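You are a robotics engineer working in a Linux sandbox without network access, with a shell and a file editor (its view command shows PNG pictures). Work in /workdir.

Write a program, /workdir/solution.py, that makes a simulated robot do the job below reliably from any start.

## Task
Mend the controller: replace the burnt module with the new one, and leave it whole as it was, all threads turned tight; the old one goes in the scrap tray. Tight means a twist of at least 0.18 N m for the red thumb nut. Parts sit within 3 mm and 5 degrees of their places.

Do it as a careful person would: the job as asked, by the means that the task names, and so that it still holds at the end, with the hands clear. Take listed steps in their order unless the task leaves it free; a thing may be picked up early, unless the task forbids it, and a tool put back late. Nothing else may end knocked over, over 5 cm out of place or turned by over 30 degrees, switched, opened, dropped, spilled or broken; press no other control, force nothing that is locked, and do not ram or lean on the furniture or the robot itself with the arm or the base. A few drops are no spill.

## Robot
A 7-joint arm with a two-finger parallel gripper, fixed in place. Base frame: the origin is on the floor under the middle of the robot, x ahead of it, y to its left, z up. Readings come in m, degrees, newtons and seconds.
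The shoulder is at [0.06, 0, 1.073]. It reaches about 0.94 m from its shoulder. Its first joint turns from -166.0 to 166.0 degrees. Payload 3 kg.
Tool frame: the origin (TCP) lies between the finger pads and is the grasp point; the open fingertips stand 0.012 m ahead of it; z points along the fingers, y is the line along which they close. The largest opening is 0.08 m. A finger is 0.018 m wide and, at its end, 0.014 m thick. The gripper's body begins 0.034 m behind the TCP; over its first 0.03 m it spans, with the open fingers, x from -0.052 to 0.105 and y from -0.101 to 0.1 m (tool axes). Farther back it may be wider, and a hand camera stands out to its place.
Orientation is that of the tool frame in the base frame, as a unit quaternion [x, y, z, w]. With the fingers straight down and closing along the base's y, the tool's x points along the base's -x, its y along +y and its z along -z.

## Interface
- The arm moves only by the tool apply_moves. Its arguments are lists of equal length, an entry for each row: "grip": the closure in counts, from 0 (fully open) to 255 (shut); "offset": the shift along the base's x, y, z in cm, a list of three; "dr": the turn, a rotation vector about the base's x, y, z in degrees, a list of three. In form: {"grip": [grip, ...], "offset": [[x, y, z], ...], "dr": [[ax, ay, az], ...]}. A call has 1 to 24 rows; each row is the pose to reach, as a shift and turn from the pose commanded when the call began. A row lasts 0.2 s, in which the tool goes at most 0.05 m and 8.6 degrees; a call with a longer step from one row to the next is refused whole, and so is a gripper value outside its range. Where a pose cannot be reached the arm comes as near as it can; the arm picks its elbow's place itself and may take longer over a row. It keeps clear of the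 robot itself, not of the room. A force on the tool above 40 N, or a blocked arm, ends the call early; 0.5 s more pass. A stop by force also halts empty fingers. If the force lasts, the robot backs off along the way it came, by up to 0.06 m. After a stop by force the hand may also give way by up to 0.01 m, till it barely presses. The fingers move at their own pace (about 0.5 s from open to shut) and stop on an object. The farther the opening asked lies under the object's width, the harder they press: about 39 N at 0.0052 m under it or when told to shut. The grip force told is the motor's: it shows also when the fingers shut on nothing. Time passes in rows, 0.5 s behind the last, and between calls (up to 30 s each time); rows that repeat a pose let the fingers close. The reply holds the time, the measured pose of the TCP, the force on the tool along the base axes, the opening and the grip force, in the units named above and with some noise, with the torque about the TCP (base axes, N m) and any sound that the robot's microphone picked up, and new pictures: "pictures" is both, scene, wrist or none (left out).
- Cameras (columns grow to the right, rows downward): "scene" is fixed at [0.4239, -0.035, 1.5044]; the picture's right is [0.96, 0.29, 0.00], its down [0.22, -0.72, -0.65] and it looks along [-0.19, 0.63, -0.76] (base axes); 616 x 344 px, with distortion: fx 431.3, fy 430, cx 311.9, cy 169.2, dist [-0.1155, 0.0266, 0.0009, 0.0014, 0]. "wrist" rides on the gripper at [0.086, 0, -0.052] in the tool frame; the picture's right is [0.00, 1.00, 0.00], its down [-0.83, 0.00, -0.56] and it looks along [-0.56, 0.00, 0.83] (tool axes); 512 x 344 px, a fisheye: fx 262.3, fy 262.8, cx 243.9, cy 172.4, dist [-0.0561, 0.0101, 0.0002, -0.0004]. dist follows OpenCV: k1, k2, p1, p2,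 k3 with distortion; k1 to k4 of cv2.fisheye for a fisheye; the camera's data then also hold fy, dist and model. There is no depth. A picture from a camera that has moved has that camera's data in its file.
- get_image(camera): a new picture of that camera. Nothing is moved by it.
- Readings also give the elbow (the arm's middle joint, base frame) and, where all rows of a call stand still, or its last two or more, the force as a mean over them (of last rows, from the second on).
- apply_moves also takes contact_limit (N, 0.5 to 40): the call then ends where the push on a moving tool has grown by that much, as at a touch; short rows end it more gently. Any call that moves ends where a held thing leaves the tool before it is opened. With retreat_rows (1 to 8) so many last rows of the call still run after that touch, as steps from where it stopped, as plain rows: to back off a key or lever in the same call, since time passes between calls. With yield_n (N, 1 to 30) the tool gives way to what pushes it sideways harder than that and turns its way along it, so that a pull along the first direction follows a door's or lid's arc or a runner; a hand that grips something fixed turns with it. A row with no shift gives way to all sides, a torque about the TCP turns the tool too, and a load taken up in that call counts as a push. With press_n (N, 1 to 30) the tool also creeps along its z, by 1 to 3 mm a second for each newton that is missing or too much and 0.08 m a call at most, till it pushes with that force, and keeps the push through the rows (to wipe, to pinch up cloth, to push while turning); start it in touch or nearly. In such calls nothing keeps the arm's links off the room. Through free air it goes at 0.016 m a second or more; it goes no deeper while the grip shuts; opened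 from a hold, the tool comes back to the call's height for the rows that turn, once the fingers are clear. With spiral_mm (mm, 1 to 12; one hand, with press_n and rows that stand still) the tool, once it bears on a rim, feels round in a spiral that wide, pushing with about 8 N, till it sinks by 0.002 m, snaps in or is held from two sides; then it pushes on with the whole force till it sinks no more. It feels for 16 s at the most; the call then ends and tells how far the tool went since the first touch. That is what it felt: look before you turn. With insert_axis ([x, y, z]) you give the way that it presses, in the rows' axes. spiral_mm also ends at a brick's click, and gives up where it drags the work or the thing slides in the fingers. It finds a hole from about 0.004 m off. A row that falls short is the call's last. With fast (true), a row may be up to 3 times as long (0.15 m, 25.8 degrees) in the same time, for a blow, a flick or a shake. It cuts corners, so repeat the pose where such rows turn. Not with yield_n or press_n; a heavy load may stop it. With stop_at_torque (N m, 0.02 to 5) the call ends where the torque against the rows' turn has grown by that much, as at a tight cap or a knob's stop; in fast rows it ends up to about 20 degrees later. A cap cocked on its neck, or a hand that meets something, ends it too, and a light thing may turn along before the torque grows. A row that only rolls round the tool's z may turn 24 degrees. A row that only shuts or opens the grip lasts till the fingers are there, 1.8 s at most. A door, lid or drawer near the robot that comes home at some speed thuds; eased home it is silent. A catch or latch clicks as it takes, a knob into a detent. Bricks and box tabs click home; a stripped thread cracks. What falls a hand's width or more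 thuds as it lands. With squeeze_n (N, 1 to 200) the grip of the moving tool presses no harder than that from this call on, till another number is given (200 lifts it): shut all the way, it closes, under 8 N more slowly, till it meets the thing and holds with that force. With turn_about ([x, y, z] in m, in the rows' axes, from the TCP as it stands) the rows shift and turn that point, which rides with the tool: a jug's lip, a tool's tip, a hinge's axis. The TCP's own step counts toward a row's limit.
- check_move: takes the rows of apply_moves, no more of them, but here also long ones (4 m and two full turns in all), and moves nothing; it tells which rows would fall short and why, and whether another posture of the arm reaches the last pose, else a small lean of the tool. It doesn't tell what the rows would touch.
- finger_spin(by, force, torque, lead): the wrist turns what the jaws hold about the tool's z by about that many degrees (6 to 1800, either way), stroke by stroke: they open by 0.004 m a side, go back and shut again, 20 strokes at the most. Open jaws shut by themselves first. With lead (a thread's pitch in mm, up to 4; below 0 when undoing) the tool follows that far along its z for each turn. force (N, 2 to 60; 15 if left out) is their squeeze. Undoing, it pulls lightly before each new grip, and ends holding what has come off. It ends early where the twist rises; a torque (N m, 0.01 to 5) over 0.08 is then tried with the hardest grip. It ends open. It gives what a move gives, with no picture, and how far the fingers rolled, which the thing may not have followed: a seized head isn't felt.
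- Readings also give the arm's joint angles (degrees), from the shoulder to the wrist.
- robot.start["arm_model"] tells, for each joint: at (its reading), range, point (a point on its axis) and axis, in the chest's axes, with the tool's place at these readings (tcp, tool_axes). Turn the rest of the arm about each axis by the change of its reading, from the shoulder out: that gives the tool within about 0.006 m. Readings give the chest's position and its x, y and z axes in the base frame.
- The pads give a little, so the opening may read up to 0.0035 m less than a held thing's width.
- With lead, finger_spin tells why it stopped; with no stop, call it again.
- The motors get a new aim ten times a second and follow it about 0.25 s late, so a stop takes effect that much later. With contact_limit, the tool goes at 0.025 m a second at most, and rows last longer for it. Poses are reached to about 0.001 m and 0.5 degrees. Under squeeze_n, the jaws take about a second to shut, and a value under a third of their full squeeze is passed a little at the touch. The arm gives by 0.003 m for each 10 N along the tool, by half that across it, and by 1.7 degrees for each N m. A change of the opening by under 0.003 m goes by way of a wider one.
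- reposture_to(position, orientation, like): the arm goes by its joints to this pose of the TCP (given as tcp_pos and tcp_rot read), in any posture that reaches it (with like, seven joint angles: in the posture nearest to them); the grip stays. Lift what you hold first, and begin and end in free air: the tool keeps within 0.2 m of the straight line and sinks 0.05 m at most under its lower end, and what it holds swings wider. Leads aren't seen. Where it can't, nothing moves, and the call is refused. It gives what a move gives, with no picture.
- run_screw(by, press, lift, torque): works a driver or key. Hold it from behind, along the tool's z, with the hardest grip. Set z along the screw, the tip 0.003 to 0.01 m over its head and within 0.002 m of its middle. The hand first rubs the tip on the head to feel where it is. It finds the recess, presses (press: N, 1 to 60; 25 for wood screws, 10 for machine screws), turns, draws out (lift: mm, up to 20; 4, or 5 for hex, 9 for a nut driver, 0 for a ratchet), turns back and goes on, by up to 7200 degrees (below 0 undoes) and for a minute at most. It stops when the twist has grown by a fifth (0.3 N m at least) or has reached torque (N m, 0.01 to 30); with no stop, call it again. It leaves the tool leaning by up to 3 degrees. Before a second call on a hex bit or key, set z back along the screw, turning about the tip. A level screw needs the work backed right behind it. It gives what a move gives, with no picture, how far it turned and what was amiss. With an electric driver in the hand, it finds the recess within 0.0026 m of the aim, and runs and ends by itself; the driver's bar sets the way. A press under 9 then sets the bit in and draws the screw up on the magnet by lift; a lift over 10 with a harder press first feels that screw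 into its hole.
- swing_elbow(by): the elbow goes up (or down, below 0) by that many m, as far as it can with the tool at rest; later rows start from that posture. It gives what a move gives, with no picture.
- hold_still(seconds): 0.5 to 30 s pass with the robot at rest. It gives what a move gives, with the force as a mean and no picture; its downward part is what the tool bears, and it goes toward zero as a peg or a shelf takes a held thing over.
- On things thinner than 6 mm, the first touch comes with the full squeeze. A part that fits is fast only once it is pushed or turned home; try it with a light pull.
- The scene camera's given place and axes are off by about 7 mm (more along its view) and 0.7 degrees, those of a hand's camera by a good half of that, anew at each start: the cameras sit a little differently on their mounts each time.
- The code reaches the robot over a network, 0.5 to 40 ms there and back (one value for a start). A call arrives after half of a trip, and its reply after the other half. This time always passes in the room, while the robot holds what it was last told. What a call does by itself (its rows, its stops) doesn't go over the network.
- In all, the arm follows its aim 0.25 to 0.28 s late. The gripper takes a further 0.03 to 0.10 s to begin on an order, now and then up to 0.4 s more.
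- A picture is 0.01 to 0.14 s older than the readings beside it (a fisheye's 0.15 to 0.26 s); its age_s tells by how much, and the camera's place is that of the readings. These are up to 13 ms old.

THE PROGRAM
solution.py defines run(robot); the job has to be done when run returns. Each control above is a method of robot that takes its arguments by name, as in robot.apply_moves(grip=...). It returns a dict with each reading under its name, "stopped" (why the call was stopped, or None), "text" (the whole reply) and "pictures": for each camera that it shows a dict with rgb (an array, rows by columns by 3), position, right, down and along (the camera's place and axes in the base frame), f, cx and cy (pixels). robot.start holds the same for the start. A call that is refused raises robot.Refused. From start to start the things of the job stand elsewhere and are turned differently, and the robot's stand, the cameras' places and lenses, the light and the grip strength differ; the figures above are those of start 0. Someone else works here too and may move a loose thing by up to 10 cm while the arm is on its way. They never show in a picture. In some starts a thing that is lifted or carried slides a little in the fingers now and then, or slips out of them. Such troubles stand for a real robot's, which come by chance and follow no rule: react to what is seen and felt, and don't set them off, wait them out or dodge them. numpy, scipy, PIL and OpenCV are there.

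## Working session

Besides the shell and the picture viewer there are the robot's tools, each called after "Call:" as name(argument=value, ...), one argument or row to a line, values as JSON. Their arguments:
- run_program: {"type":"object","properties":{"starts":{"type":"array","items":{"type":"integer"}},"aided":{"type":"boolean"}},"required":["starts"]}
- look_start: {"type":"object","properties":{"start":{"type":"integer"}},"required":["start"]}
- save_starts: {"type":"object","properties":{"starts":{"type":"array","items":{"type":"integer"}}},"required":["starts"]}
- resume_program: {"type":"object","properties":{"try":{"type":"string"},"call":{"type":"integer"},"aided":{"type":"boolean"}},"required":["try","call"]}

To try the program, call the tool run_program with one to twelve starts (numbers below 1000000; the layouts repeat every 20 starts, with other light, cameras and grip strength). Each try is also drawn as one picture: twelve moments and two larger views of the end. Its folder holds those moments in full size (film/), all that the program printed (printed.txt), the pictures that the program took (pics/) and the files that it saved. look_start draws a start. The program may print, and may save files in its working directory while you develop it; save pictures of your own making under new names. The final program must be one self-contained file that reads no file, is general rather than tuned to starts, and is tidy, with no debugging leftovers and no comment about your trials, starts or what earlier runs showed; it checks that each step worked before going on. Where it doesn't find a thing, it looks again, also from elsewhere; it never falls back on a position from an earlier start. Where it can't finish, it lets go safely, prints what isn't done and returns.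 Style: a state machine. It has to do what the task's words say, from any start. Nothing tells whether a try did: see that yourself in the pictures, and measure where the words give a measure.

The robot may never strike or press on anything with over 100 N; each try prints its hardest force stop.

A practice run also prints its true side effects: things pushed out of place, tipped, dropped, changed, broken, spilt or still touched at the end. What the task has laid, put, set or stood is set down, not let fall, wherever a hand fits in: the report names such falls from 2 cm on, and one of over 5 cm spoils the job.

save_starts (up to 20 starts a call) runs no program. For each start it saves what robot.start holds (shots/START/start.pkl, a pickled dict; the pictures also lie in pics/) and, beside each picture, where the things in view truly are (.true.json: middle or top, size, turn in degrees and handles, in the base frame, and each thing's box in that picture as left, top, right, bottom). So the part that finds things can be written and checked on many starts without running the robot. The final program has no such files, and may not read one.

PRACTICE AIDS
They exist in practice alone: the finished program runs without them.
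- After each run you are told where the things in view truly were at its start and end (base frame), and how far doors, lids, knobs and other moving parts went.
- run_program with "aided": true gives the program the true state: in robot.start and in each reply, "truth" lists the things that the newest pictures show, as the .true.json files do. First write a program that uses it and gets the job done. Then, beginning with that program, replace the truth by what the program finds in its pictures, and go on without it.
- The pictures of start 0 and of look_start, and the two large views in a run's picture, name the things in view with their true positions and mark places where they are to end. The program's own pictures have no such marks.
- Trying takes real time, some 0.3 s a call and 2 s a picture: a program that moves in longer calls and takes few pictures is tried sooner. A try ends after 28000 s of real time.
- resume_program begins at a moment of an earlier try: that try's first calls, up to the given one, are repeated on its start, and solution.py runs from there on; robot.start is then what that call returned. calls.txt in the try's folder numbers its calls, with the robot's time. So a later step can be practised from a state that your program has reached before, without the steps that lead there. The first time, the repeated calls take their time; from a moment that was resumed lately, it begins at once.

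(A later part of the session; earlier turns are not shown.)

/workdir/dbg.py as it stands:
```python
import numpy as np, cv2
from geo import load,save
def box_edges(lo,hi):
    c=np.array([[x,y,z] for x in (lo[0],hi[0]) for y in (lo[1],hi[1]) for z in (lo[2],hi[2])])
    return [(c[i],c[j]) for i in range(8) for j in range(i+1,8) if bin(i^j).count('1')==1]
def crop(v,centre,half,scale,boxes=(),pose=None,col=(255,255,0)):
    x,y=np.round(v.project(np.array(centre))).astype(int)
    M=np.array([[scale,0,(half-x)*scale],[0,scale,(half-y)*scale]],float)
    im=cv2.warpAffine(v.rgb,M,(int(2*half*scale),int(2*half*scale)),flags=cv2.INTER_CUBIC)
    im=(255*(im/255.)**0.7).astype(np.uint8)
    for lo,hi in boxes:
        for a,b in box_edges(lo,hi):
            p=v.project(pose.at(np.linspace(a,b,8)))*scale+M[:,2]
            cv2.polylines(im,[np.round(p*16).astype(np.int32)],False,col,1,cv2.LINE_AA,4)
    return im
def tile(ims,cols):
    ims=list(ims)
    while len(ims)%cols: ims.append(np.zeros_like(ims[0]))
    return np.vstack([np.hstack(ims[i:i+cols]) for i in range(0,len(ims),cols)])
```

```bash
cd /workdir && cat dbg_tail.py; cat tlib.py; cat mont.py; ls runs
```

```text
# ===== development harness (not part of the final program) =====
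import pickle, time as _time, traceback
np.set_printoptions(precision=1, suppress=True, linewidth=250)
_T = {"truth": [], "n": 0, "job": None}
def log(*a):
    with open("log.txt", "a") as f: print(*a, file=f)
_SKIP = ('chest', 'elbow', 'tcp_', 'time', 'ft_f', 'torque:', 'finger_gap', 'grasp', 'joint angles', 'stops so', 'joints allow', 'mean force')
class Spy:
    def __init__(s, r): s.r = r; s.start = r.start; s.Refused = r.Refused
    def __getattr__(s, name):
        def call(**kw):
            rep = getattr(s.r, name)(**kw); job = _T["job"]
            if rep.get("truth"): _T["truth"] = rep["truth"]
            if name == "get_image":
                cam = kw["camera"]; P = dict(rep["pictures"][cam]); rd = job.arm.reading
                P.update(tcp_pos=rd["tcp_pos"], tcp_rot=rd["tcp_rot"], truth=rep.get("truth"), gap=rd["finger_gap"], mount=(job.mount.p, job.mount.R),
                         beliefs=[None if t.pose is None else (t.pose.p, t.pose.R) for t in [job.bench.block, job.bench.tray, job.bench.pad] + job.bench.parts], socket=job.bench.socket_x)
                pickle.dump(P, open("x%03d.pkl" % _T["n"], "wb")); log("      pic", _T["n"]); _T["n"] += 1
            else:
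                T = Pose(rep["tcp_pos"], Rotation.from_quat(rep["tcp_rot"]).as_matrix()); fr = job.bench.block.pose or Pose()
                extra = " | ".join(x for x in rep["text"].split("\n") if not x.startswith(_SKIP))
                opts = {k: v for k, v in kw.items() if k not in ("grip", "offset", "dr")}
                log("      %s t=%.0f" % (name[:5], rep["time"]), fr.local(T.p) * 1e3, "yaw %.1f lean %.1f" % (wrap(heading(T) - fr.yaw - 90), angle_between(T.R[:, 2], -Z)), "F", rep["ft_force"], "gap %.1f/%.0f" % (rep["finger_gap"] * 1e3, rep["grasp_force"]), "q7 %.0f" % rep["joint angles"][6], opts or "", extra[:170])
            return rep
        return call
_NAMES = {"thumb nut": ("red thumb nut", 0.0029), "clamp bar": ("clamp bar", 0), "burnt module": ("burnt module", -0.0021), "new module": ("new module", -0.0021), "scrap tray": ("scrap tray", 0), "foam pad": ("pink foam pad", 0), "controller": ("heater controller block", 0.003)}
def _versus(thing, pose):
    name, dz = _NAMES[thing.name]
    tr = [t for t in _T["truth"] if t["name"] == name and "centre" in t]
    fr = _T["job"].bench.frame
    out = "%s at %s yaw %.1f tilt %.1f" % (thing.name, fr.local(pose.p) * 1e3, wrap(pose.yaw - fr.yaw), angle_between(pose.R[:, 2], Z))
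    if tr:
        t = min(tr, key=lambda t: np.linalg.norm(t["centre"] - pose.p))
        out += " ERR %s dyaw %.1f true tilt %s" % ((pose.p - t["centre"] - dz * pose.R[:, 2]) @ fr.R * 1e3, wrap(pose.yaw - t["yaw"]), t.get("tilt"))
    return out
def _wrap(owner, name, after):
    old = getattr(owner, name) if not isinstance(owner, dict) else owner[name]
    def new(*a, **k):
        t = _time.time(); r = old(*a, **k); after(r, a, _time.time() - t); return r
    if isinstance(owner, dict): owner[name] = new
    else: setattr(owner, name, new)
_wrap(globals(), "recognise", lambda r, a, t: log("    recognise %.2f" % r[1], _versus(a[0], r[0]), "(%d views, %.1fs)" % (len(a[2]), t)))
_wrap(globals(), "calibrate", lambda r, a, t: log("  calibrate %.2f" % r[2], r[0].p * 1e3, "%.2f" % r[0].yaw, r[1].p * 1e3))
_wrap(globals(), "tab_evidence", lambda r, a, t: log("    tabs %.2f" % r))
_wrap(globals(), "find_in_hand", lambda r, a, t: log("    in hand %.2f" % r[1], "shift", (r[0].p - a[1].p) @ a[3] * 1e3, "pitch %.1f" % np.degrees(Rotation.from_matrix(r[0].R @ a[1].R.T).as_rotvec() @ a[3][:, 1]), _versus(_T["job"].load, r[0])))
_wrap(Worker, "check_hold", lambda r, a, t: log("    hold", a[0].hold.p * 1e3, _versus(a[0].load, a[0].load.pose)))
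_wrap(Worker, "inspect", lambda r, a, t: log("  inspect", r, _versus(a[1], a[1].pose) if r else a[1].name))
_wrap(Worker, "release", lambda r, a, t: log("  release", _versus(r, r.pose)))
_wrap(Planner, "grasp", lambda r, a, t: log("  grasp", a[1].name, type(a[2]).__name__, r and (a[0].bench.frame.local(r[0].p) * 1e3, "yaw %.0f lean %.0f open %.3f room %.1f" % (wrap(heading(r[0]) - a[0].bench.frame.yaw - 90), angle_between(r[0].R[:, 2], -Z), r[1], 1e3 * a[0].bench.hand_room(r[0], r[1], a[1]))), "%.1fs" % t))
_wrap(Repair, "next_state", lambda r, a, t: log("STATE t=%.0f" % a[0].arm.reading["time"], r[0].name, r[1] and r[1].name))
_fit = fit
def fit(pieces, pose, views, screens, freedom, *a, **k):
    r = _fit(pieces, pose, views, screens, freedom, *a, **k)
    if freedom[0] <= 0.001: log("    refit %.2f" % r[1], pieces[0][0].half * 2e3, (r[0].p - pose.p) @ _T["job"].bench.frame.R * 1e3, "%.2f" % wrap(r[0].yaw - pose.yaw))
    return r
_print = print
def print(*a, **k):
    _print(*a, **k)
    if "file" not in k: log("PRINT", *a)
def run(robot):
    job = _T["job"] = Repair(Spy(robot))
    try: job.run()
    except Exception:
        log(traceback.format_exc()); raise
from lib import *
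from geo import load,save
from dbg import tile
import pickle,time
from types import SimpleNamespace as NS
np.set_printoptions(precision=2,suppress=True,linewidth=220)
def tool(P): return Pose(P['tcp_pos'],Rotation.from_quat(P['tcp_rot']).as_matrix())
def fingers(T,gap):
    out=[]
    for s in(-1,1):
        h=gap/2
        out+=[Box(T,[-.010,s*h,-.012],[.010,s*(h+.016),.013]),Box(T,[-.012,s*(h+.004),-.024],[.012,s*(h+.028),-.008]),Box(T,[-.014,s*(h+.010),-.036],[.014,s*(h+.044),-.020])]
    return out+[Box(T,[-.032,-.101,-.1],[.032,.101,-.034])]
def draw(v,shape,pose,scr=(),half=70,scale=3,centre=None):
    x,y=np.round(v.project(pose.p if centre is None else centre)).astype(int)
    M=np.array([[scale,0,(half-x)*scale],[0,scale,(half-y)*scale]],float)
    im=cv2.warpAffine(v.rgb,M,(int(2*half*scale),int(2*half*scale)),flags=cv2.INTER_CUBIC)
    im=(255*(np.clip(im,0,255)/255.)**0.7).astype(np.uint8)
    pts,px,_=v.outline(shape,pose,scr); e,pl,_=v.edges(shape,pose,scr,2)
    s=e-v.camera.p; ok=e[np.abs(np.sum(pl*unit(s),1))*v.focal[0]<1] if len(e) else e
    for p in px: cv2.circle(im,tuple(np.round(p*scale+M[:,2]).astype(int)),1,(255,0,255),-1)
    for p in v.project(ok): cv2.circle(im,tuple(np.round(p*scale+M[:,2]).astype(int)),1,(0,255,255),-1)
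    return im
def rounded(x,y,r,n=4):
    pts=[]
    for k,(sx,sy) in enumerate([(1,1),(-1,1),(-1,-1),(1,-1)]):
        for a in np.radians(90*k+np.linspace(0,90,n)): pts.append([sx*(x/2-r)+r*np.cos(a),sy*(y/2-r)+r*np.sin(a)])
    return np.array(pts)
import cv2,sys,numpy as np
def mont(files,cols,out,scale=1):
    ims=[cv2.imread(f) for f in files]
    ims=[cv2.resize(i,None,fx=scale,fy=scale,interpolation=cv2.INTER_CUBIC) for i in ims]
    h=max(i.shape[0] for i in ims);w=max(i.shape[1] for i in ims)
    rows=(len(ims)+cols-1)//cols
    M=np.zeros((rows*h,cols*w,3),np.uint8)
    for k,i in enumerate(ims):
        M[k//cols*h:k//cols*h+i.shape[0],k%cols*w:k%cols*w+i.shape[1]]=i
    cv2.imwrite(out,M)
if __name__=='__main__':
    mont(sys.argv[4:],int(sys.argv[2]),sys.argv[1],float(sys.argv[3]))
002_start5
003_start5
004_start5
005_start0
005_start1
005_start12
005_start16
005_start17
005_start2
005_start3
005_start4
005_start6
005_start7
005_start8
005_start9
006_start5
007_start5
```

Call:
run_program(
  starts=[5,0,1,2],
  aided=true,
)

```text
start 5: the program ran to its end; ended at 1026 s after 412 calls; force stops 18, the hardest at 57 N; side effects: none; picture: runs/008_start5/film.png
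truly, at the start (base frame, m): power module middle [0.322, 0.633, 0.799], turned -45.0 degrees; new module middle [0.195, 0.744, 0.754], turned -159.0 degrees; power module middle [0.392, 0.562, 0.799], turned -45.0 degrees; clamp bar middle [0.357, 0.598, 0.81], turned -45.0 degrees; red thumb nut middle [0.288, 0.667, 0.822], turned -45.0 degrees; red thumb nut middle [0.426, 0.528, 0.822], turned -45.0 degrees; burnt module middle [0.357, 0.598, 0.799], turned -45.0 degrees; scrap tray top [0.334, 0.444, 0.744], turned -53.0 degrees; scrap tray middle [0.334, 0.444, 0.752], turned -53.0 degrees; pink foam pad middle [0.148, 0.629, 0.746], turned -42.0 degrees; heater controller block middle [0.357, 0.598, 0.782], turned -45.0 degrees
truly, at the end (base frame, m): power module middle [0.32, 0.633, 0.799], turned -45.0 degrees; new module middle [0.356, 0.598, 0.799], turned -45.0 degrees; power module middle [0.391, 0.562, 0.799], turned -45.0 degrees; clamp bar middle [0.333, 0.572, 0.805], turned -45.0 degrees; red thumb nut middle [0.261, 0.645, 0.792], turned 125.0 degrees; red thumb nut middle [0.399, 0.504, 0.792], turned 139.0 degrees; burnt module middle [0.228, 0.529, 0.754], turned -45.0 degrees; scrap tray top [0.334, 0.444, 0.744], turned -53.0 degrees; pink foam pad middle [0.148, 0.629, 0.746], turned -42.0 degrees; heater controller block middle [0.355, 0.598, 0.782], turned -45.0 degrees; scrap tray middle [0.334, 0.444, 0.752], turned -53.0 degrees; orange lead middle [0.022, 0.785, 0.743]; orange plug middle [0.113, 0.843, 0.746], turned -45.0 degrees; orange plug middle [0.079, 0.877, 0.746], turned -45.0 degrees; leaflet middle [0.538, 0.8, 0.873], turned -39.0 degrees; black plug middle [0.041, 0.909, 0.746], turned -45.0 degrees
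Could not fit the new module this time: the new module did not go down into its place.
Could not fit the new module this time: there is no room to set the new module down.
Could not fit the new module this time: the new module did not go down into its place.
Could not fit the new module this time: the new module did not go down into its place.
Could not fit the new module this time: the new module did not go down into its place.
Could not fit the new module this time: the new module did not go down into its place.
Could not fit the new module this time: the new module did not go down into its place.
Could not fit the new module this time: the new module did not go down into its place.
Could not fit the new module this time: the new module did not go down into its place.
Not finished. The step that is due: fit the new module.

start 0: the program ran to its end; ended at 1423 s after 642 calls; force stops 34, the hardest at 56 N; side effects: none; picture: runs/008_start0/film.png
truly, at the start (base frame, m): power module middle [0.392, 0.562, 0.799], turned -45.0 degrees; new module middle [0.276, 0.613, 0.754], turned 85.0 degrees; power module middle [0.463, 0.491, 0.799], turned -45.0 degrees; clamp bar middle [0.428, 0.527, 0.81], turned -45.0 degrees; red thumb nut middle [0.359, 0.596, 0.822], turned -45.0 degrees; red thumb nut middle [0.497, 0.457, 0.822], turned -45.0 degrees; burnt module middle [0.428, 0.527, 0.799], turned -45.0 degrees; scrap tray top [0.41, 0.353, 0.744], turned -65.0 degrees; pink foam pad middle [0.219, 0.559, 0.746], turned -42.0 degrees; orange lead middle [0.092, 0.715, 0.743]; black lead middle [0.02, 0.781, 0.743]
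truly, at the end (base frame, m): power module middle [0.391, 0.562, 0.799], turned -45.0 degrees; new module middle [0.245, 0.71, 0.754], turned -45.0 degrees; power module middle [0.462, 0.491, 0.799], turned -45.0 degrees; clamp bar middle [0.403, 0.501, 0.805], turned 135.0 degrees; red thumb nut middle [0.332, 0.573, 0.792], turned 120.0 degrees; red thumb nut middle [0.471, 0.433, 0.792], turned 142.0 degrees; burnt module middle [0.426, 0.527, 0.799], turned -45.0 degrees; scrap tray top [0.41, 0.353, 0.744], turned -65.0 degrees; orange plug middle [0.184, 0.772, 0.746], turned -45.0 degrees; orange plug middle [0.15, 0.806, 0.746], turned -45.0 degrees; pink foam pad middle [0.219, 0.559, 0.746], turned -42.0 degrees; orange lead middle [0.092, 0.715, 0.743]; black plug middle [0.112, 0.839, 0.746], turned -45.0 degrees; leaflet middle [0.502, 0.71, 0.873], turned -43.0 degrees; black plug middle [0.078, 0.873, 0.746], turned -45.0 degrees; black lead middle [0.02, 0.781, 0.743]
Could not fit the new module this time: there is no room to grip the new module.
Could not fit the new module this time: the new module did not go down into its place.
Could not fit the new module this time: the new module did not go down into its place.
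Could not fit the new module this time: the new module did not go down into its place.
Could not fit the new module this time: the new module did not go down into its place.
Could not fit the new module this time: the new module did not go down into its place.
Could not fit the new module this time: the new module did not go down into its place.
Could not fit the new module this time: the new module did not go down into its place.
Could not fit the new module this time: the new module did not go down into its place.
Could not fit the new module this time: the new module did not go down into its place.
Could not fit the new module this time: the new module did not go down into its place.
Could not fit the new module this time: the new module did not go down into its place.
Could not fit the new module this time: the new module did not go down into its place.
Could not fit the new module this time: the new module did not go down into its place.
Not finished. The step that is due: fit the new module.

start 1: the program ran to its end; ended at 1107 s after 450 calls; force stops 22, the hardest at 56 N; side effects: none; picture: runs/008_start1/film.png
truly, at the start (base frame, m): power module middle [0.357, 0.668, 0.799], turned -45.0 degrees; new module middle [0.173, 0.744, 0.754], turned -79.0 degrees; power module middle [0.428, 0.598, 0.799], turned -45.0 degrees; clamp bar middle [0.392, 0.633, 0.81], turned -45.0 degrees; red thumb nut middle [0.323, 0.702, 0.822], turned -45.0 degrees; red thumb nut middle [0.462, 0.564, 0.822], turned -45.0 degrees; burnt module middle [0.392, 0.633, 0.799], turned -45.0 degrees; scrap tray top [0.334, 0.501, 0.744], turned 120.0 degrees
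truly, at the end (base frame, m): power module middle [0.356, 0.668, 0.799], turned -45.0 degrees; new module middle [0.407, 0.365, 0.754], turned -45.0 degrees; power module middle [0.427, 0.597, 0.799], turned -45.0 degrees; clamp bar middle [0.368, 0.608, 0.805], turned -45.0 degrees; red thumb nut middle [0.299, 0.677, 0.792], turned 124.0 degrees; red thumb nut middle [0.438, 0.54, 0.792], turned 148.0 degrees; burnt module middle [0.391, 0.632, 0.799], turned 135.0 degrees; scrap tray top [0.334, 0.501, 0.744], turned 120.0 degrees; scrap tray middle [0.334, 0.501, 0.752], turned 120.0 degrees; heater controller block middle [0.392, 0.633, 0.782], turned -45.0 degrees; pink foam pad middle [0.184, 0.665, 0.746], turned -42.0 degrees; leaflet middle [0.501, 0.805, 0.873], turned -56.0 degrees
Could not fit the new module this time: the new module did not go down into its place.
Could not fit the new module this time: the new module did not go down into its place.
Could not fit the new module this time: the new module did not go down into its place.
Could not fit the new module this time: the new module did not go down into its place.
Could not fit the new module this time: the new module did not go down into its place.
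Could not fit the new module this time: the new module did not go down into its place.
Could not fit the new module this time: the new module did not go down into its place.
Could not fit the new module this time: the new module did not go down into its place.
Could not fit the new module this time: the new module did not go down into its place.
Could not fit the new module this time: the new module did not go down into its place.
Could not fit the new module this time: the new module did not go down into its place.
Not finished. The step that is due: fit the new module.

start 2: the program ran to its end; ended at 893 s after 319 calls; force stops 15, the hardest at 56 N; side effects: none; picture: runs/008_start2/film.png
truly, at the start (base frame, m): power module middle [0.428, 0.598, 0.799], turned -45.0 degrees; new module middle [0.308, 0.678, 0.754], turned 158.0 degrees; power module middle [0.499, 0.527, 0.799], turned -45.0 degrees; clamp bar middle [0.463, 0.562, 0.81], turned -45.0 degrees; red thumb nut middle [0.394, 0.631, 0.822], turned -45.0 degrees; red thumb nut middle [0.532, 0.493, 0.822], turned -45.0 degrees; burnt module middle [0.463, 0.562, 0.799], turned -45.0 degrees; scrap tray top [0.477, 0.352, 0.744], turned -68.0 degrees; scrap tray middle [0.477, 0.352, 0.752], turned -68.0 degrees; heater controller block middle [0.463, 0.562, 0.782], turned -45.0 degrees
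truly, at the end (base frame, m): power module middle [0.427, 0.597, 0.799], turned -45.0 degrees; new module middle [0.476, 0.351, 0.758], turned -128.0 degrees; power module middle [0.338, 0.464, 0.754], turned 135.0 degrees; clamp bar middle [0.439, 0.537, 0.805], turned 135.0 degrees; red thumb nut middle [0.37, 0.607, 0.792], turned 126.0 degrees; red thumb nut middle [0.508, 0.469, 0.792], turned 117.0 degrees; burnt module middle [0.462, 0.562, 0.799], turned -45.0 degrees; scrap tray top [0.477, 0.352, 0.744], turned -68.0 degrees; heater controller block middle [0.463, 0.562, 0.782], turned -45.0 degrees; pink foam pad middle [0.255, 0.594, 0.746], turned -42.0 degrees; scrap tray middle [0.477, 0.352, 0.752], turned -68.0 degrees; leaflet middle [0.606, 0.732, 0.873], turned -35.0 degrees; orange lead middle [0.128, 0.75, 0.743]; orange plug middle [0.219, 0.808, 0.746], turned -45.0 degrees; orange plug middle [0.185, 0.841, 0.746], turned -45.0 degrees
Could not fit the new module this time: the new module did not go down into its place.
Could not fit the new module this time: the new module did not go down into its place.
Could not fit the new module this time: the new module did not go down into its place.
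Could not fit the new module this time: the new module did not go down into its place.
Could not fit the new module this time: the new module did not go down into its place.
Could not fit the new module this time: the new module did not go down into its place.
Could not fit the new module this time: the new module did not go down into its place.
Not finished. The step that is due: fit the new module.
```

```bash
cd /workdir && grep -v '^      ' runs/008_start5/log.txt | cut -c1-220 | head -150
```

```text
STATE t=0 FIND_CONTROLLER None
  calibrate 0.91 [356.2 598.3 785.6] -45.23 [-0.  -0.2  6.7]
    recognise 0.61 scrap tray at [  91.6 -125.1  -33.7] yaw 171.5 tilt 0.0 ERR [-2.4 -0.7 -0.1] dyaw 179.2 true tilt 0 (8 views, 0.8s)
    recognise 0.24 scrap tray at [-386.2  -34.3  -32.6] yaw -91.1 tilt 0.0 ERR [-480.1   90.1    1. ] dyaw -83.4 true tilt 0 (8 views, 0.9s)
    recognise 0.25 scrap tray at [-444.3  -23.8  -32.6] yaw 175.5 tilt 0.0 ERR [-538.2  100.6    1. ] dyaw -176.8 true tilt 0 (8 views, 0.9s)
    recognise 0.82 foam pad at [-170.3 -125.6  -38.5] yaw 3.3 tilt 0.0 ERR [-1.9  0.6  1.1] dyaw 0.1 true tilt 0 (8 views, 0.1s)
    recognise 0.26 foam pad at [-411.3  290.5  -38.9] yaw 9.2 tilt 0.0 ERR [-242.9  416.7    0.7] dyaw 5.9 true tilt 0 (8 views, 1.1s)
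    recognise 0.34 foam pad at [-388.5 -260.9  -39. ] yaw 0.4 tilt 0.0 ERR [-220.1 -134.8    0.6] dyaw -2.9 true tilt 0 (8 views, 0.8s)
    recognise 0.30 foam pad at [-431.1  -16.9  -38.9] yaw 79.0 tilt 0.0 ERR [-262.7  109.3    0.8] dyaw 75.7 true tilt 0 (8 views, 1.1s)
    recognise 0.14 foam pad at [-221.8   14.5  -39. ] yaw 154.7 tilt 0.0 ERR [-53.4 140.7   0.7] dyaw 151.5 true tilt 0 (8 views, 1.1s)
    recognise 0.29 foam pad at [-383.6  -14.1  -38.9] yaw 74.8 tilt 0.0 ERR [-215.2  112.1    0.8] dyaw 71.6 true tilt 0 (8 views, 1.1s)
    recognise 0.62 new module at [-49.1  -0.2  13. ] yaw 5.5 tilt 6.5 ERR [167.8  11.9  46.7] dyaw 119.2 true tilt 0 (8 views, 1.5s)
    recognise 0.67 new module at [4.4 1.1 3.1] yaw 170.4 tilt 0.7 ERR [221.3  13.   36.8] dyaw -75.8 true tilt 0 (8 views, 1.4s)
    recognise 0.88 new module at [50.3 -0.  11.5] yaw -179.8 tilt 2.0 ERR [267.3  11.8  45.2] dyaw -66.0 true tilt 0 (8 views, 1.4s)
    recognise 0.91 new module at [-217.5  -11.7  -32.1] yaw -113.9 tilt 2.8 ERR [-0.4  0.2  1.7] dyaw -0.2 true tilt 0 (8 views, 1.7s)
    recognise 0.74 new module at [-50.1   0.1  11.6] yaw -179.9 tilt 1.0 ERR [166.8  12.   45.3] dyaw -66.1 true tilt 0 (8 views, 1.6s)
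    recognise 0.36 new module at [  43.  -325.   -45.7] yaw -0.7 tilt 90.6 ERR [ 258.2 -314.3  -14.1] dyaw 113.1 true tilt 0 (8 views, 1.1s)
    recognise 0.62 new module at [83.1  1.  16.5] yaw 99.7 tilt 84.9 ERR [300.   15.   48.3] dyaw -146.6 true tilt 0 (8 views, 1.6s)
    recognise 0.78 new module at [50.2  0.  11.6] yaw -179.9 tilt 0.6 ERR [267.2  11.8  45.3] dyaw -66.1 true tilt 0 (8 views, 1.7s)
STATE t=27 FIND_THING scrap tray
    refit 0.94 [230.3 100.3   0.2] [0.3 0.9 0. ] -0.03
    recognise 0.69 scrap tray at [  92.8 -126.9  -33.4] yaw 172.2 tilt 0.0 ERR [-0.9 -1.6  0.2] dyaw 179.9 true tilt 0 (2 views, 0.2s)
  inspect True scrap tray at [  92.8 -126.9  -33.4] yaw 172.2 tilt 0.0 ERR [-0.9 -1.6  0.2] dyaw 179.9 true tilt 0
STATE t=50 FIND_THING new module
    refit 0.97 [230.3 100.3   0.2] [ 1.1 -1.4 -0. ] -0.16
    recognise 0.76 new module at [-218.9  -12.2  -33.5] yaw -114.1 tilt 0.9 ERR [-0.6 -0.1  0.2] dyaw -0.5 true tilt 0 (3 views, 0.4s)
    tabs 1.25
  inspect True new module at [-218.9  -12.2  -33.5] yaw -114.1 tilt 0.9 ERR [-0.6 -0.1  0.2] dyaw -0.5 true tilt 0
STATE t=62 UNSCREW_NUT thumb nut
    refit 0.92 [230.3 100.3   0.2] [-0.7 -0.2 -0.2] -0.02
    recognise 0.95 thumb nut at [-98.6  -0.1  40.1] yaw -4.7 tilt 2.5 ERR [-1.2 -0.2  0.7] dyaw -5.1 true tilt 0 (2 views, 0.0s)
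  inspect True thumb nut at [-98.6  -0.1  40.1] yaw -4.7 tilt 2.5 ERR [-1.2 -0.2  0.7] dyaw -5.1 true tilt 0
    refit 0.93 [25.4 25.4  9.2] [0.1 0.1 0.4] 0.03
    in hand 0.66 shift [ 1.7  0.2 -0.3] pitch 0.0 thumb nut at [-99.4  -0.2  52.4] yaw -4.7 tilt 1.3 ERR [-1.3  1.7  1.9] dyaw -66.1 true tilt 1
    in hand 0.68 shift [ 0.  -0.2  0. ] pitch 0.0 thumb nut at [-100.9   -0.4   77.1] yaw -4.7 tilt 1.3 ERR [-2.1  0.8  1.6] dyaw -66.1 true tilt 1
    hold [0.2 0.  4.8] thumb nut at [-99.4  -1.2  76.8] yaw -4.7 tilt 1.3 ERR [-0.6 -0.   1.4] dyaw -66.1 true tilt 1
STATE t=254 PARK_NUT thumb nut
    in hand 0.62 shift [-0.3  0.7 -0.5] pitch 0.0 thumb nut at [-97.9 -38.3  40.9] yaw 105.3 tilt 0.1 ERR [-1.4 -1.2  2.5] dyaw -66.2 true tilt 1
    hold [0.2 0.  4.8] thumb nut at [-96.6 -37.   40.2] yaw 105.3 tilt 0.1 ERR [-0.2  0.2  1.8] dyaw -66.2 true tilt 1
    refit 0.89 [230.3 100.3   0.2] [-0.6 -0.4  0. ] 0.17
    in hand 0.55 shift [-0.2  1.  -0.5] pitch 0.0 thumb nut at [-99.8 -34.9  16.5] yaw 104.7 tilt 0.1 ERR [-1.8 -1.9  2.1] dyaw -66.5 true tilt 1
    hold [0.2 0.  4.8] thumb nut at [-98.3 -33.6  15.8] yaw 104.7 tilt 0.1 ERR [-0.3 -0.7  1.4] dyaw -66.5 true tilt 1
    refit 0.92 [230.3 100.3   0.2] [0.1 0.5 0. ] -0.29
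  release thumb nut at [-98.4 -35.2  11.7] yaw 105.0 tilt 0.1 ERR [ 0.3 -0.5  2.3] dyaw -66.5 true tilt 0
STATE t=272 FIND_THING thumb nut
    refit 0.97 [230.3 100.3   0.2] [-0.1 -0.1 -0.1] 0.50
    recognise 1.00 thumb nut at [-99.7 -34.1  10.7] yaw 104.7 tilt 1.2 ERR [-0.9 -0.4  1.2] dyaw -66.4 true tilt 0 (2 views, 0.0s)
  inspect True thumb nut at [-99.7 -34.1  10.7] yaw 104.7 tilt 1.2 ERR [-0.9 -0.4  1.2] dyaw -66.4 true tilt 0
STATE t=277 UNSCREW_NUT thumb nut
    refit 0.85 [230.3 100.3   0.2] [-1.4 -0.1  0.1] 0.22
    recognise 0.98 thumb nut at [98.8 -0.4 41.3] yaw -1.5 tilt 1.0 ERR [-1.  -1.1  2. ] dyaw -1.3 true tilt 0 (2 views, 0.0s)
  inspect True thumb nut at [98.8 -0.4 41.3] yaw -1.5 tilt 1.0 ERR [-1.  -1.1  2. ] dyaw -1.3 true tilt 0
    refit 0.95 [25.4 25.4  9.2] [-0.1 -0.1  0.2] 0.00
    in hand 0.65 shift [3.3 0.  2.2] pitch -0.5 thumb nut at [97.1  0.8 52.2] yaw -1.5 tilt 1.1 ERR [-1.2  1.4  1.9] dyaw -49.3 true tilt 1
    in hand 0.67 shift [ 0.  -0.3 -0. ] pitch -0.0 thumb nut at [95.8  1.1 76.2] yaw -1.5 tilt 1.1 ERR [-1.7  1.   1.9] dyaw -49.3 true tilt 1
    hold [-1.  -0.   4.7] thumb nut at [98.5 -0.8 78.5] yaw -1.5 tilt 1.4 ERR [ 0.9 -0.8  4.2] dyaw -49.3 true tilt 1
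STATE t=469 PARK_NUT thumb nut
    in hand 0.64 shift [-1.3  1.3  0. ] pitch 0.0 thumb nut at [ 99.4 -37.7  39.6] yaw 135.5 tilt 0.5 ERR [-0.9 -1.   2.3] dyaw -48.3 true tilt 2
    hold [-1.  -0.   4.7] thumb nut at [100.4 -35.6  41.9] yaw 135.5 tilt 0.2 ERR [0.1 1.1 4.6] dyaw -48.3 true tilt 2
    refit 0.96 [230.3 100.3   0.2] [ 0.1 -0.   0. ] -0.42
    in hand 0.59 shift [-0.7  1.  -0.2] pitch 0.0 thumb nut at [ 96.8 -37.7  14.2] yaw 134.9 tilt 0.5 ERR [-0.9 -1.8  1.8] dyaw -48.3 true tilt 2
    hold [-1.  -0.   4.7] thumb nut at [ 97.4 -35.2  16.2] yaw 134.9 tilt 0.2 ERR [-0.3  0.7  3.9] dyaw -48.3 true tilt 2
    refit 0.96 [230.3 100.3   0.2] [0.  0.2 0. ] 0.05
  release thumb nut at [ 98.3 -34.8  14.2] yaw 135.3 tilt 0.1 ERR [-0.1  0.6  4.9] dyaw -48.9 true tilt 0
STATE t=487 FIND_THING thumb nut
    refit 0.96 [230.3 100.3   0.2] [-0.1 -0.  -0. ] -0.20
    recognise 0.96 thumb nut at [ 97.9 -35.5  10.7] yaw 138.3 tilt 2.1 ERR [-0.8 -0.4  1.3] dyaw -46.1 true tilt 0 (2 views, 0.0s)
  inspect True thumb nut at [ 97.9 -35.5  10.7] yaw 138.3 tilt 2.1 ERR [-0.8 -0.4  1.3] dyaw -46.1 true tilt 0
STATE t=492 PARK_BAR clamp bar
    refit 0.97 [230.3 100.3   0.2] [ 0.1 -0.7 -0.1] 0.12
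    recognise 0.75 clamp bar at [-0.1  0.  25.7] yaw -0.2 tilt 0.3 ERR [-1.5  0.5  1.1] dyaw -0.5 true tilt 0 (2 views, 0.7s)
  inspect True clamp bar at [-0.1  0.  25.7] yaw -0.2 tilt 0.3 ERR [-1.5  0.5  1.1] dyaw -0.5 true tilt 0
  grasp clamp bar Site (array([24.9, -0. , 34.3]), 'yaw 90 lean 0 open 0.026 room 2.8') 0.0s
    refit 0.58 [224.  16.  10.] [-0.   0.3  0.3] 0.03
    in hand 0.58 shift [ 1.   0.3 -1. ] pitch -0.5 clamp bar at [ 0.9 -0.3 26.7] yaw -0.3 tilt 0.5 ERR [-0.5  0.1  2.1] dyaw -0.5 true tilt 0
    in hand 0.55 shift [ 0.3 -0.3  0.2] pitch 0.0 clamp bar at [ 0.1  0.5 49.2] yaw -0.3 tilt 0.4 ERR [-0.5  0.3  1.6] dyaw -0.5 true tilt 0
    hold [-24.5  -0.    9.4] clamp bar at [-1.2  0.5 48.5] yaw -0.3 tilt 0.4 ERR [-1.8  0.3  0.9] dyaw -0.5 true tilt 0
    in hand 0.56 shift [-0.  -0.3  0.7] pitch 0.0 clamp bar at [  2.6 -36.8  49.2] yaw 0.1 tilt 0.4 ERR [-0.3  0.5  1.5] dyaw -0.2 true tilt 0
    hold [-24.5  -0.    9.4] clamp bar at [  1.6 -36.8  48.9] yaw 0.1 tilt 0.2 ERR [-1.3  0.5  1.3] dyaw -0.2 true tilt 0
    refit 1.00 [230.3 100.3   0.2] [0.4 0.5 0. ] -0.24
    in hand 0.56 shift [ 0.2 -0.3  0.5] pitch -0.0 clamp bar at [  0.3 -34.7  27.8] yaw -0.1 tilt 0.9 ERR [-0.2 -0.5  2.2] dyaw 0.4 true tilt 1
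    hold [-24.5  -0.    9.4] clamp bar at [ -0.9 -34.7  27.3] yaw -0.1 tilt 0.4 ERR [-1.5 -0.5  1.7] dyaw 0.4 true tilt 1
    refit 0.79 [230.3 100.3   0.2] [0.8 0.7 0.1] 0.14
  release clamp bar at [  0.3 -35.2  21.2] yaw 0.4 tilt 0.4 ERR [-2.2 -0.3  1.7] dyaw -0.0 true tilt 0
STATE t=530 FIND_THING clamp bar
    refit 1.00 [230.3 100.3   0.2] [-1.2 -1.  -0.1] -0.04
    recognise 0.83 clamp bar at [  1.4 -34.   20.7] yaw 0.0 tilt 0.3 ERR [-2.3 -0.1  1.1] dyaw -0.4 true tilt 0 (2 views, 0.0s)
  inspect True clamp bar at [  1.4 -34.   20.7] yaw 0.0 tilt 0.3 ERR [-2.3 -0.1  1.1] dyaw -0.4 true tilt 0
STATE t=534 SCRAP_MODULE burnt module
    refit 0.97 [230.3 100.3   0.2] [0.4 0.7 0. ] -0.02
    recognise 0.65 scrap tray at [  94.5 -125.3  -33.1] yaw 172.4 tilt 0.0 ERR [-0.8 -1.7  0.3] dyaw -180.0 true tilt 0 (2 views, 0.1s)
  inspect True scrap tray at [  94.5 -125.3  -33.1] yaw 172.4 tilt 0.0 ERR [-0.8 -1.7  0.3] dyaw -180.0 true tilt 0
    refit 0.86 [230.3 100.3   0.2] [-0.5 -0.9 -0.1] 0.05
    recognise 0.71 burnt module at [ 0.1  0.2 12.1] yaw 0.6 tilt 1.6 ERR [-1.4  0.8  0.6] dyaw 0.2 true tilt 0 (3 views, 0.3s)
    tabs 0.25
  inspect True burnt module at [ 0.1  0.2 12.1] yaw 0.6 tilt 1.6 ERR [-1.4  0.8  0.6] dyaw 0.2 true tilt 0
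  grasp burnt module Site (array([ 0. ,  0.3, 20.6]), 'yaw 1 lean 0 open 0.035 room 2.4') 0.1s
    refit 0.47 [25.3 35.  16.5] [ 0.5 -0.   0.3] 0.54
    in hand 0.39 shift [ 1.5  1.5 -1.8] pitch -1.0 burnt module at [-0.7 -1.3 13.9] yaw 0.8 tilt 0.5 ERR [-1.5 -1.5  2.3] dyaw 0.4 true tilt 1
    in hand 0.56 shift [-0.7 -0.2  0.8] pitch -0.5 burnt module at [-1.5 -0.7 38. ] yaw 0.9 tilt 0.1 ERR [-0.8 -0.9  1.5] dyaw 0.5 true tilt 1
    hold [0.4 0.  7.4] burnt module at [-0.2  0.1 37. ] yaw 0.9 tilt 1.5 ERR [ 0.4 -0.1  0.5] dyaw 0.5 true tilt 1
    in hand 0.55 shift [-0.5 -0.2  0.2] pitch -0.5 burnt module at [  93.2 -124.3    1. ] yaw 7.1 tilt 1.6 ERR [-1.  -1.5  1.4] dyaw 0.7 true tilt 2
    hold [0.4 0.  7.4] burnt module at [  94.3 -123.2   -0.5] yaw 7.1 tilt 0.1 ERR [ 0.1 -0.3 -0. ] dyaw 0.7 true tilt 2
    refit 0.47 [98.  83.  24.5] [ 0.5 -0.7  0. ] -0.02
    in hand 0.58 shift [ 0.  -0.5 -0. ] pitch -1.0 burnt module at [  94.5 -127.3  -20.9] yaw 7.6 tilt 2.0 ERR [-1.2 -1.7  2.6] dyaw 0.2 true tilt 2
    hold [0.4 0.  7.4] burnt module at [  95.3 -125.6  -22.6] yaw 7.6 tilt 0.1 ERR [-0.4  0.1  0.9] dyaw 0.2 true tilt 2
    refit 0.61 [98.  83.  24.5] [ 0.9 -0.3  0. ] 0.03
  release burnt module at [  95.2 -124.9  -28.4] yaw 7.6 tilt 0.1 ERR [0.2 0.1 1.1] dyaw 1.2 true tilt 0
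STATE t=578 FIND_THING burnt module
    refit 0.92 [230.3 100.3   0.2] [0.4 1.5 0.1] 0.05
    recognise 0.71 burnt module at [  92.8 -127.   -28.8] yaw 6.3 tilt 1.5 ERR [-1.7 -0.4  0.7] dyaw -0.0 true tilt 0 (3 views, 0.4s)
    tabs 0.25
  inspect True burnt module at [  92.8 -127.   -28.8] yaw 6.3 tilt 1.5 ERR [-1.7 -0.4  0.7] dyaw -0.0 true tilt 0
STATE t=588 FIT_MODULE new module
    refit 0.97 [230.3 100.3   0.2] [ 1.  -2.2  0. ] -0.24
    recognise 0.81 new module at [-217.8  -11.2  -33.1] yaw -114.0 tilt 0.8 ERR [-0.9  0.   0.4] dyaw -0.6 true tilt 0 (3 views, 0.0s)
    tabs 1.04
  inspect True new module at [-217.8  -11.2  -33.1] yaw -114.0 tilt 0.8 ERR [-0.9  0.   0.4] dyaw -0.6 true tilt 0
  grasp new module Site (array([-218.5,  -11. ,  -18.1]), 'yaw 66 lean 7 open 0.035 room 6.2') 0.3s
    refit 0.78 [25.3 35.  16.5] [ 0.4 -0.3  0.6] 0.09
    in hand 0.59 shift [ 0.5  0.7 -0.8] pitch 0.0 new module at [-217.8  -12.1  -32.3] yaw -114.3 tilt 0.9 ERR [-0.9 -0.9  1.2] dyaw -0.9 true tilt 0
    in hand 0.62 shift [ 0.  -0.2 -0.3] pitch 0.0 new module at [-217.7  -12.2   -7.6] yaw -114.5 tilt 0.9 ERR [-0.8  0.4  0.9] dyaw -1.1 true tilt 0
    hold [-0.7 -0.  15. ] new module at [-217.8  -11.6   -8.6] yaw -114.5 tilt 0.9 ERR [-0.9  1.  -0.1] dyaw -1.1 true tilt 0
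    in hand 0.60 shift [ 1.  -1.5  0.2] pitch 0.0 new module at [-1.4 -0.2 47.4] yaw 0.4 tilt 0.1 ERR [-0.8  0.3  0.9] dyaw -0.2 true tilt 1
    hold [-0.7 -0.  15. ] new module at [-0.7 -1.6 46.7] yaw 0.4 tilt 0.1 ERR [-0.  -1.1  0.2] dyaw -0.2 true tilt 1
    refit 0.98 [230.3 100.3   0.2] [-0.9  0.5  0.1] 0.28
    in hand 0.59 shift [ 1.5 -1.2 -0.2] pitch 0.0 new module at [ 0.1  2.  23.3] yaw 0.1 tilt 0.2 ERR [-0.9  0.9  1.9] dyaw -0.2 true tilt 1
    hold [ 0.8 -0.  14.8] new module at [ 0.6  1.6 22.5] yaw 0.1 tilt 0.2 ERR [-0.4  0.5  1.1] dyaw -0.2 true tilt 1
    refit 0.83 [230.3 100.3   0.2] [ 0.4 -0.3  0.1] 0.06
    in hand 0.59 shift [0. 0. 0.] pitch 0.0 new module at [ 0.5  1.2 24. ] yaw 0.0 tilt 0.1 ERR [-0.8  0.5  1.6] dyaw -0.2 true tilt 1
    hold [ 0.8 -0.  14.8] new module at [ 1.   0.8 23.1] yaw 0.0 tilt 0.1 ERR [-0.3  0.1  0.8] dyaw -0.2 true tilt 1
    refit 0.83 [230.3 100.3   0.2] [ 0.  -0.1  0.1] -0.02
  release new module at [ 0.3  0.3 12.5] yaw 0.1 tilt 0.1 ERR [-0.2  0.2  1.2] dyaw -0.2 true tilt 0
STATE t=638 FIND_THING new module
    refit 0.91 [230.3 100.3   0.2] [-1.   0.5 -0.1] -0.04
    recognise 0.59 new module at [ 0.3 -0.5 11.8] yaw -0.4 tilt 1.5 ERR [-1.2 -0.1  0.4] dyaw -0.7 true tilt 0 (3 views, 0.5s)
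  inspect False new module
    recognise 0.69 new module at [ 0.3 -0.5 12.2] yaw -2.1 tilt 1.9 ERR [-1.3 -0.1  0.7] dyaw -2.4 true tilt 0 (3 views, 0.3s)
    recognise 0.77 new module at [-95.6 -37.1 -33.5] yaw 91.6 tilt 1.5 ERR [-97.1 -36.7 -45. ] dyaw 91.3 true tilt 0 (3 views, 0.4s)
    recognise 0.99 new module at [  93.2 -126.1  -29.5] yaw -174.1 tilt 3.6 ERR [  91.8 -125.7  -40.9] dyaw -174.4 true tilt 0 (3 views, 0.3s)
    recognise 0.73 new module at [101.2 -40.7 -17.6] yaw 93.5 tilt 91.3 ERR [101.8 -40.2 -31.1] dyaw 93.2 true tilt 0 (3 views, 0.4s)
    recognise 0.47 new module at [-385.9   -6.2  -21.8] yaw -96.6 tilt 64.0 ERR [-389.4   -5.7  -34.4] dyaw -96.9 true tilt 0 (3 views, 0.3s)
    recognise 0.73 new module at [-48.3  -1.   15.3] yaw 173.4 tilt 3.0 ERR [-49.9  -0.8   3.8] dyaw 173.1 true tilt 0 (3 views, 0.3s)
    recognise 0.45 new module at [-340.7   -4.3  -23. ] yaw 89.2 tilt 109.2 ERR [-340.3   -3.9  -37.3] dyaw 88.9 true tilt 0 (3 views, 0.3s)
    recognise 0.70 new module at [ 31.  -46.9 -20.9] yaw -109.1 tilt 86.3 ERR [ 29.5 -48.6 -34.3] dyaw -109.4 true tilt 0 (3 views, 0.3s)
    refit 0.94 [230.3 100.3   0.2] [0.4 1.6 0. ] 0.01
    recognise 0.86 new module at [  92.6 -126.7  -30.2] yaw -173.2 tilt 1.2 ERR [  91.4 -124.7  -41.6] dyaw -173.5 true tilt 0 (3 views, 0.0s)
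    tabs 0.00
  inspect True new module at [  92.6 -126.7  -30.2] yaw -173.2 tilt 1.2 ERR [  91.4 -124.7  -41.6] dyaw -173.5 true tilt 0
STATE t=670 FIT_MODULE new module
```

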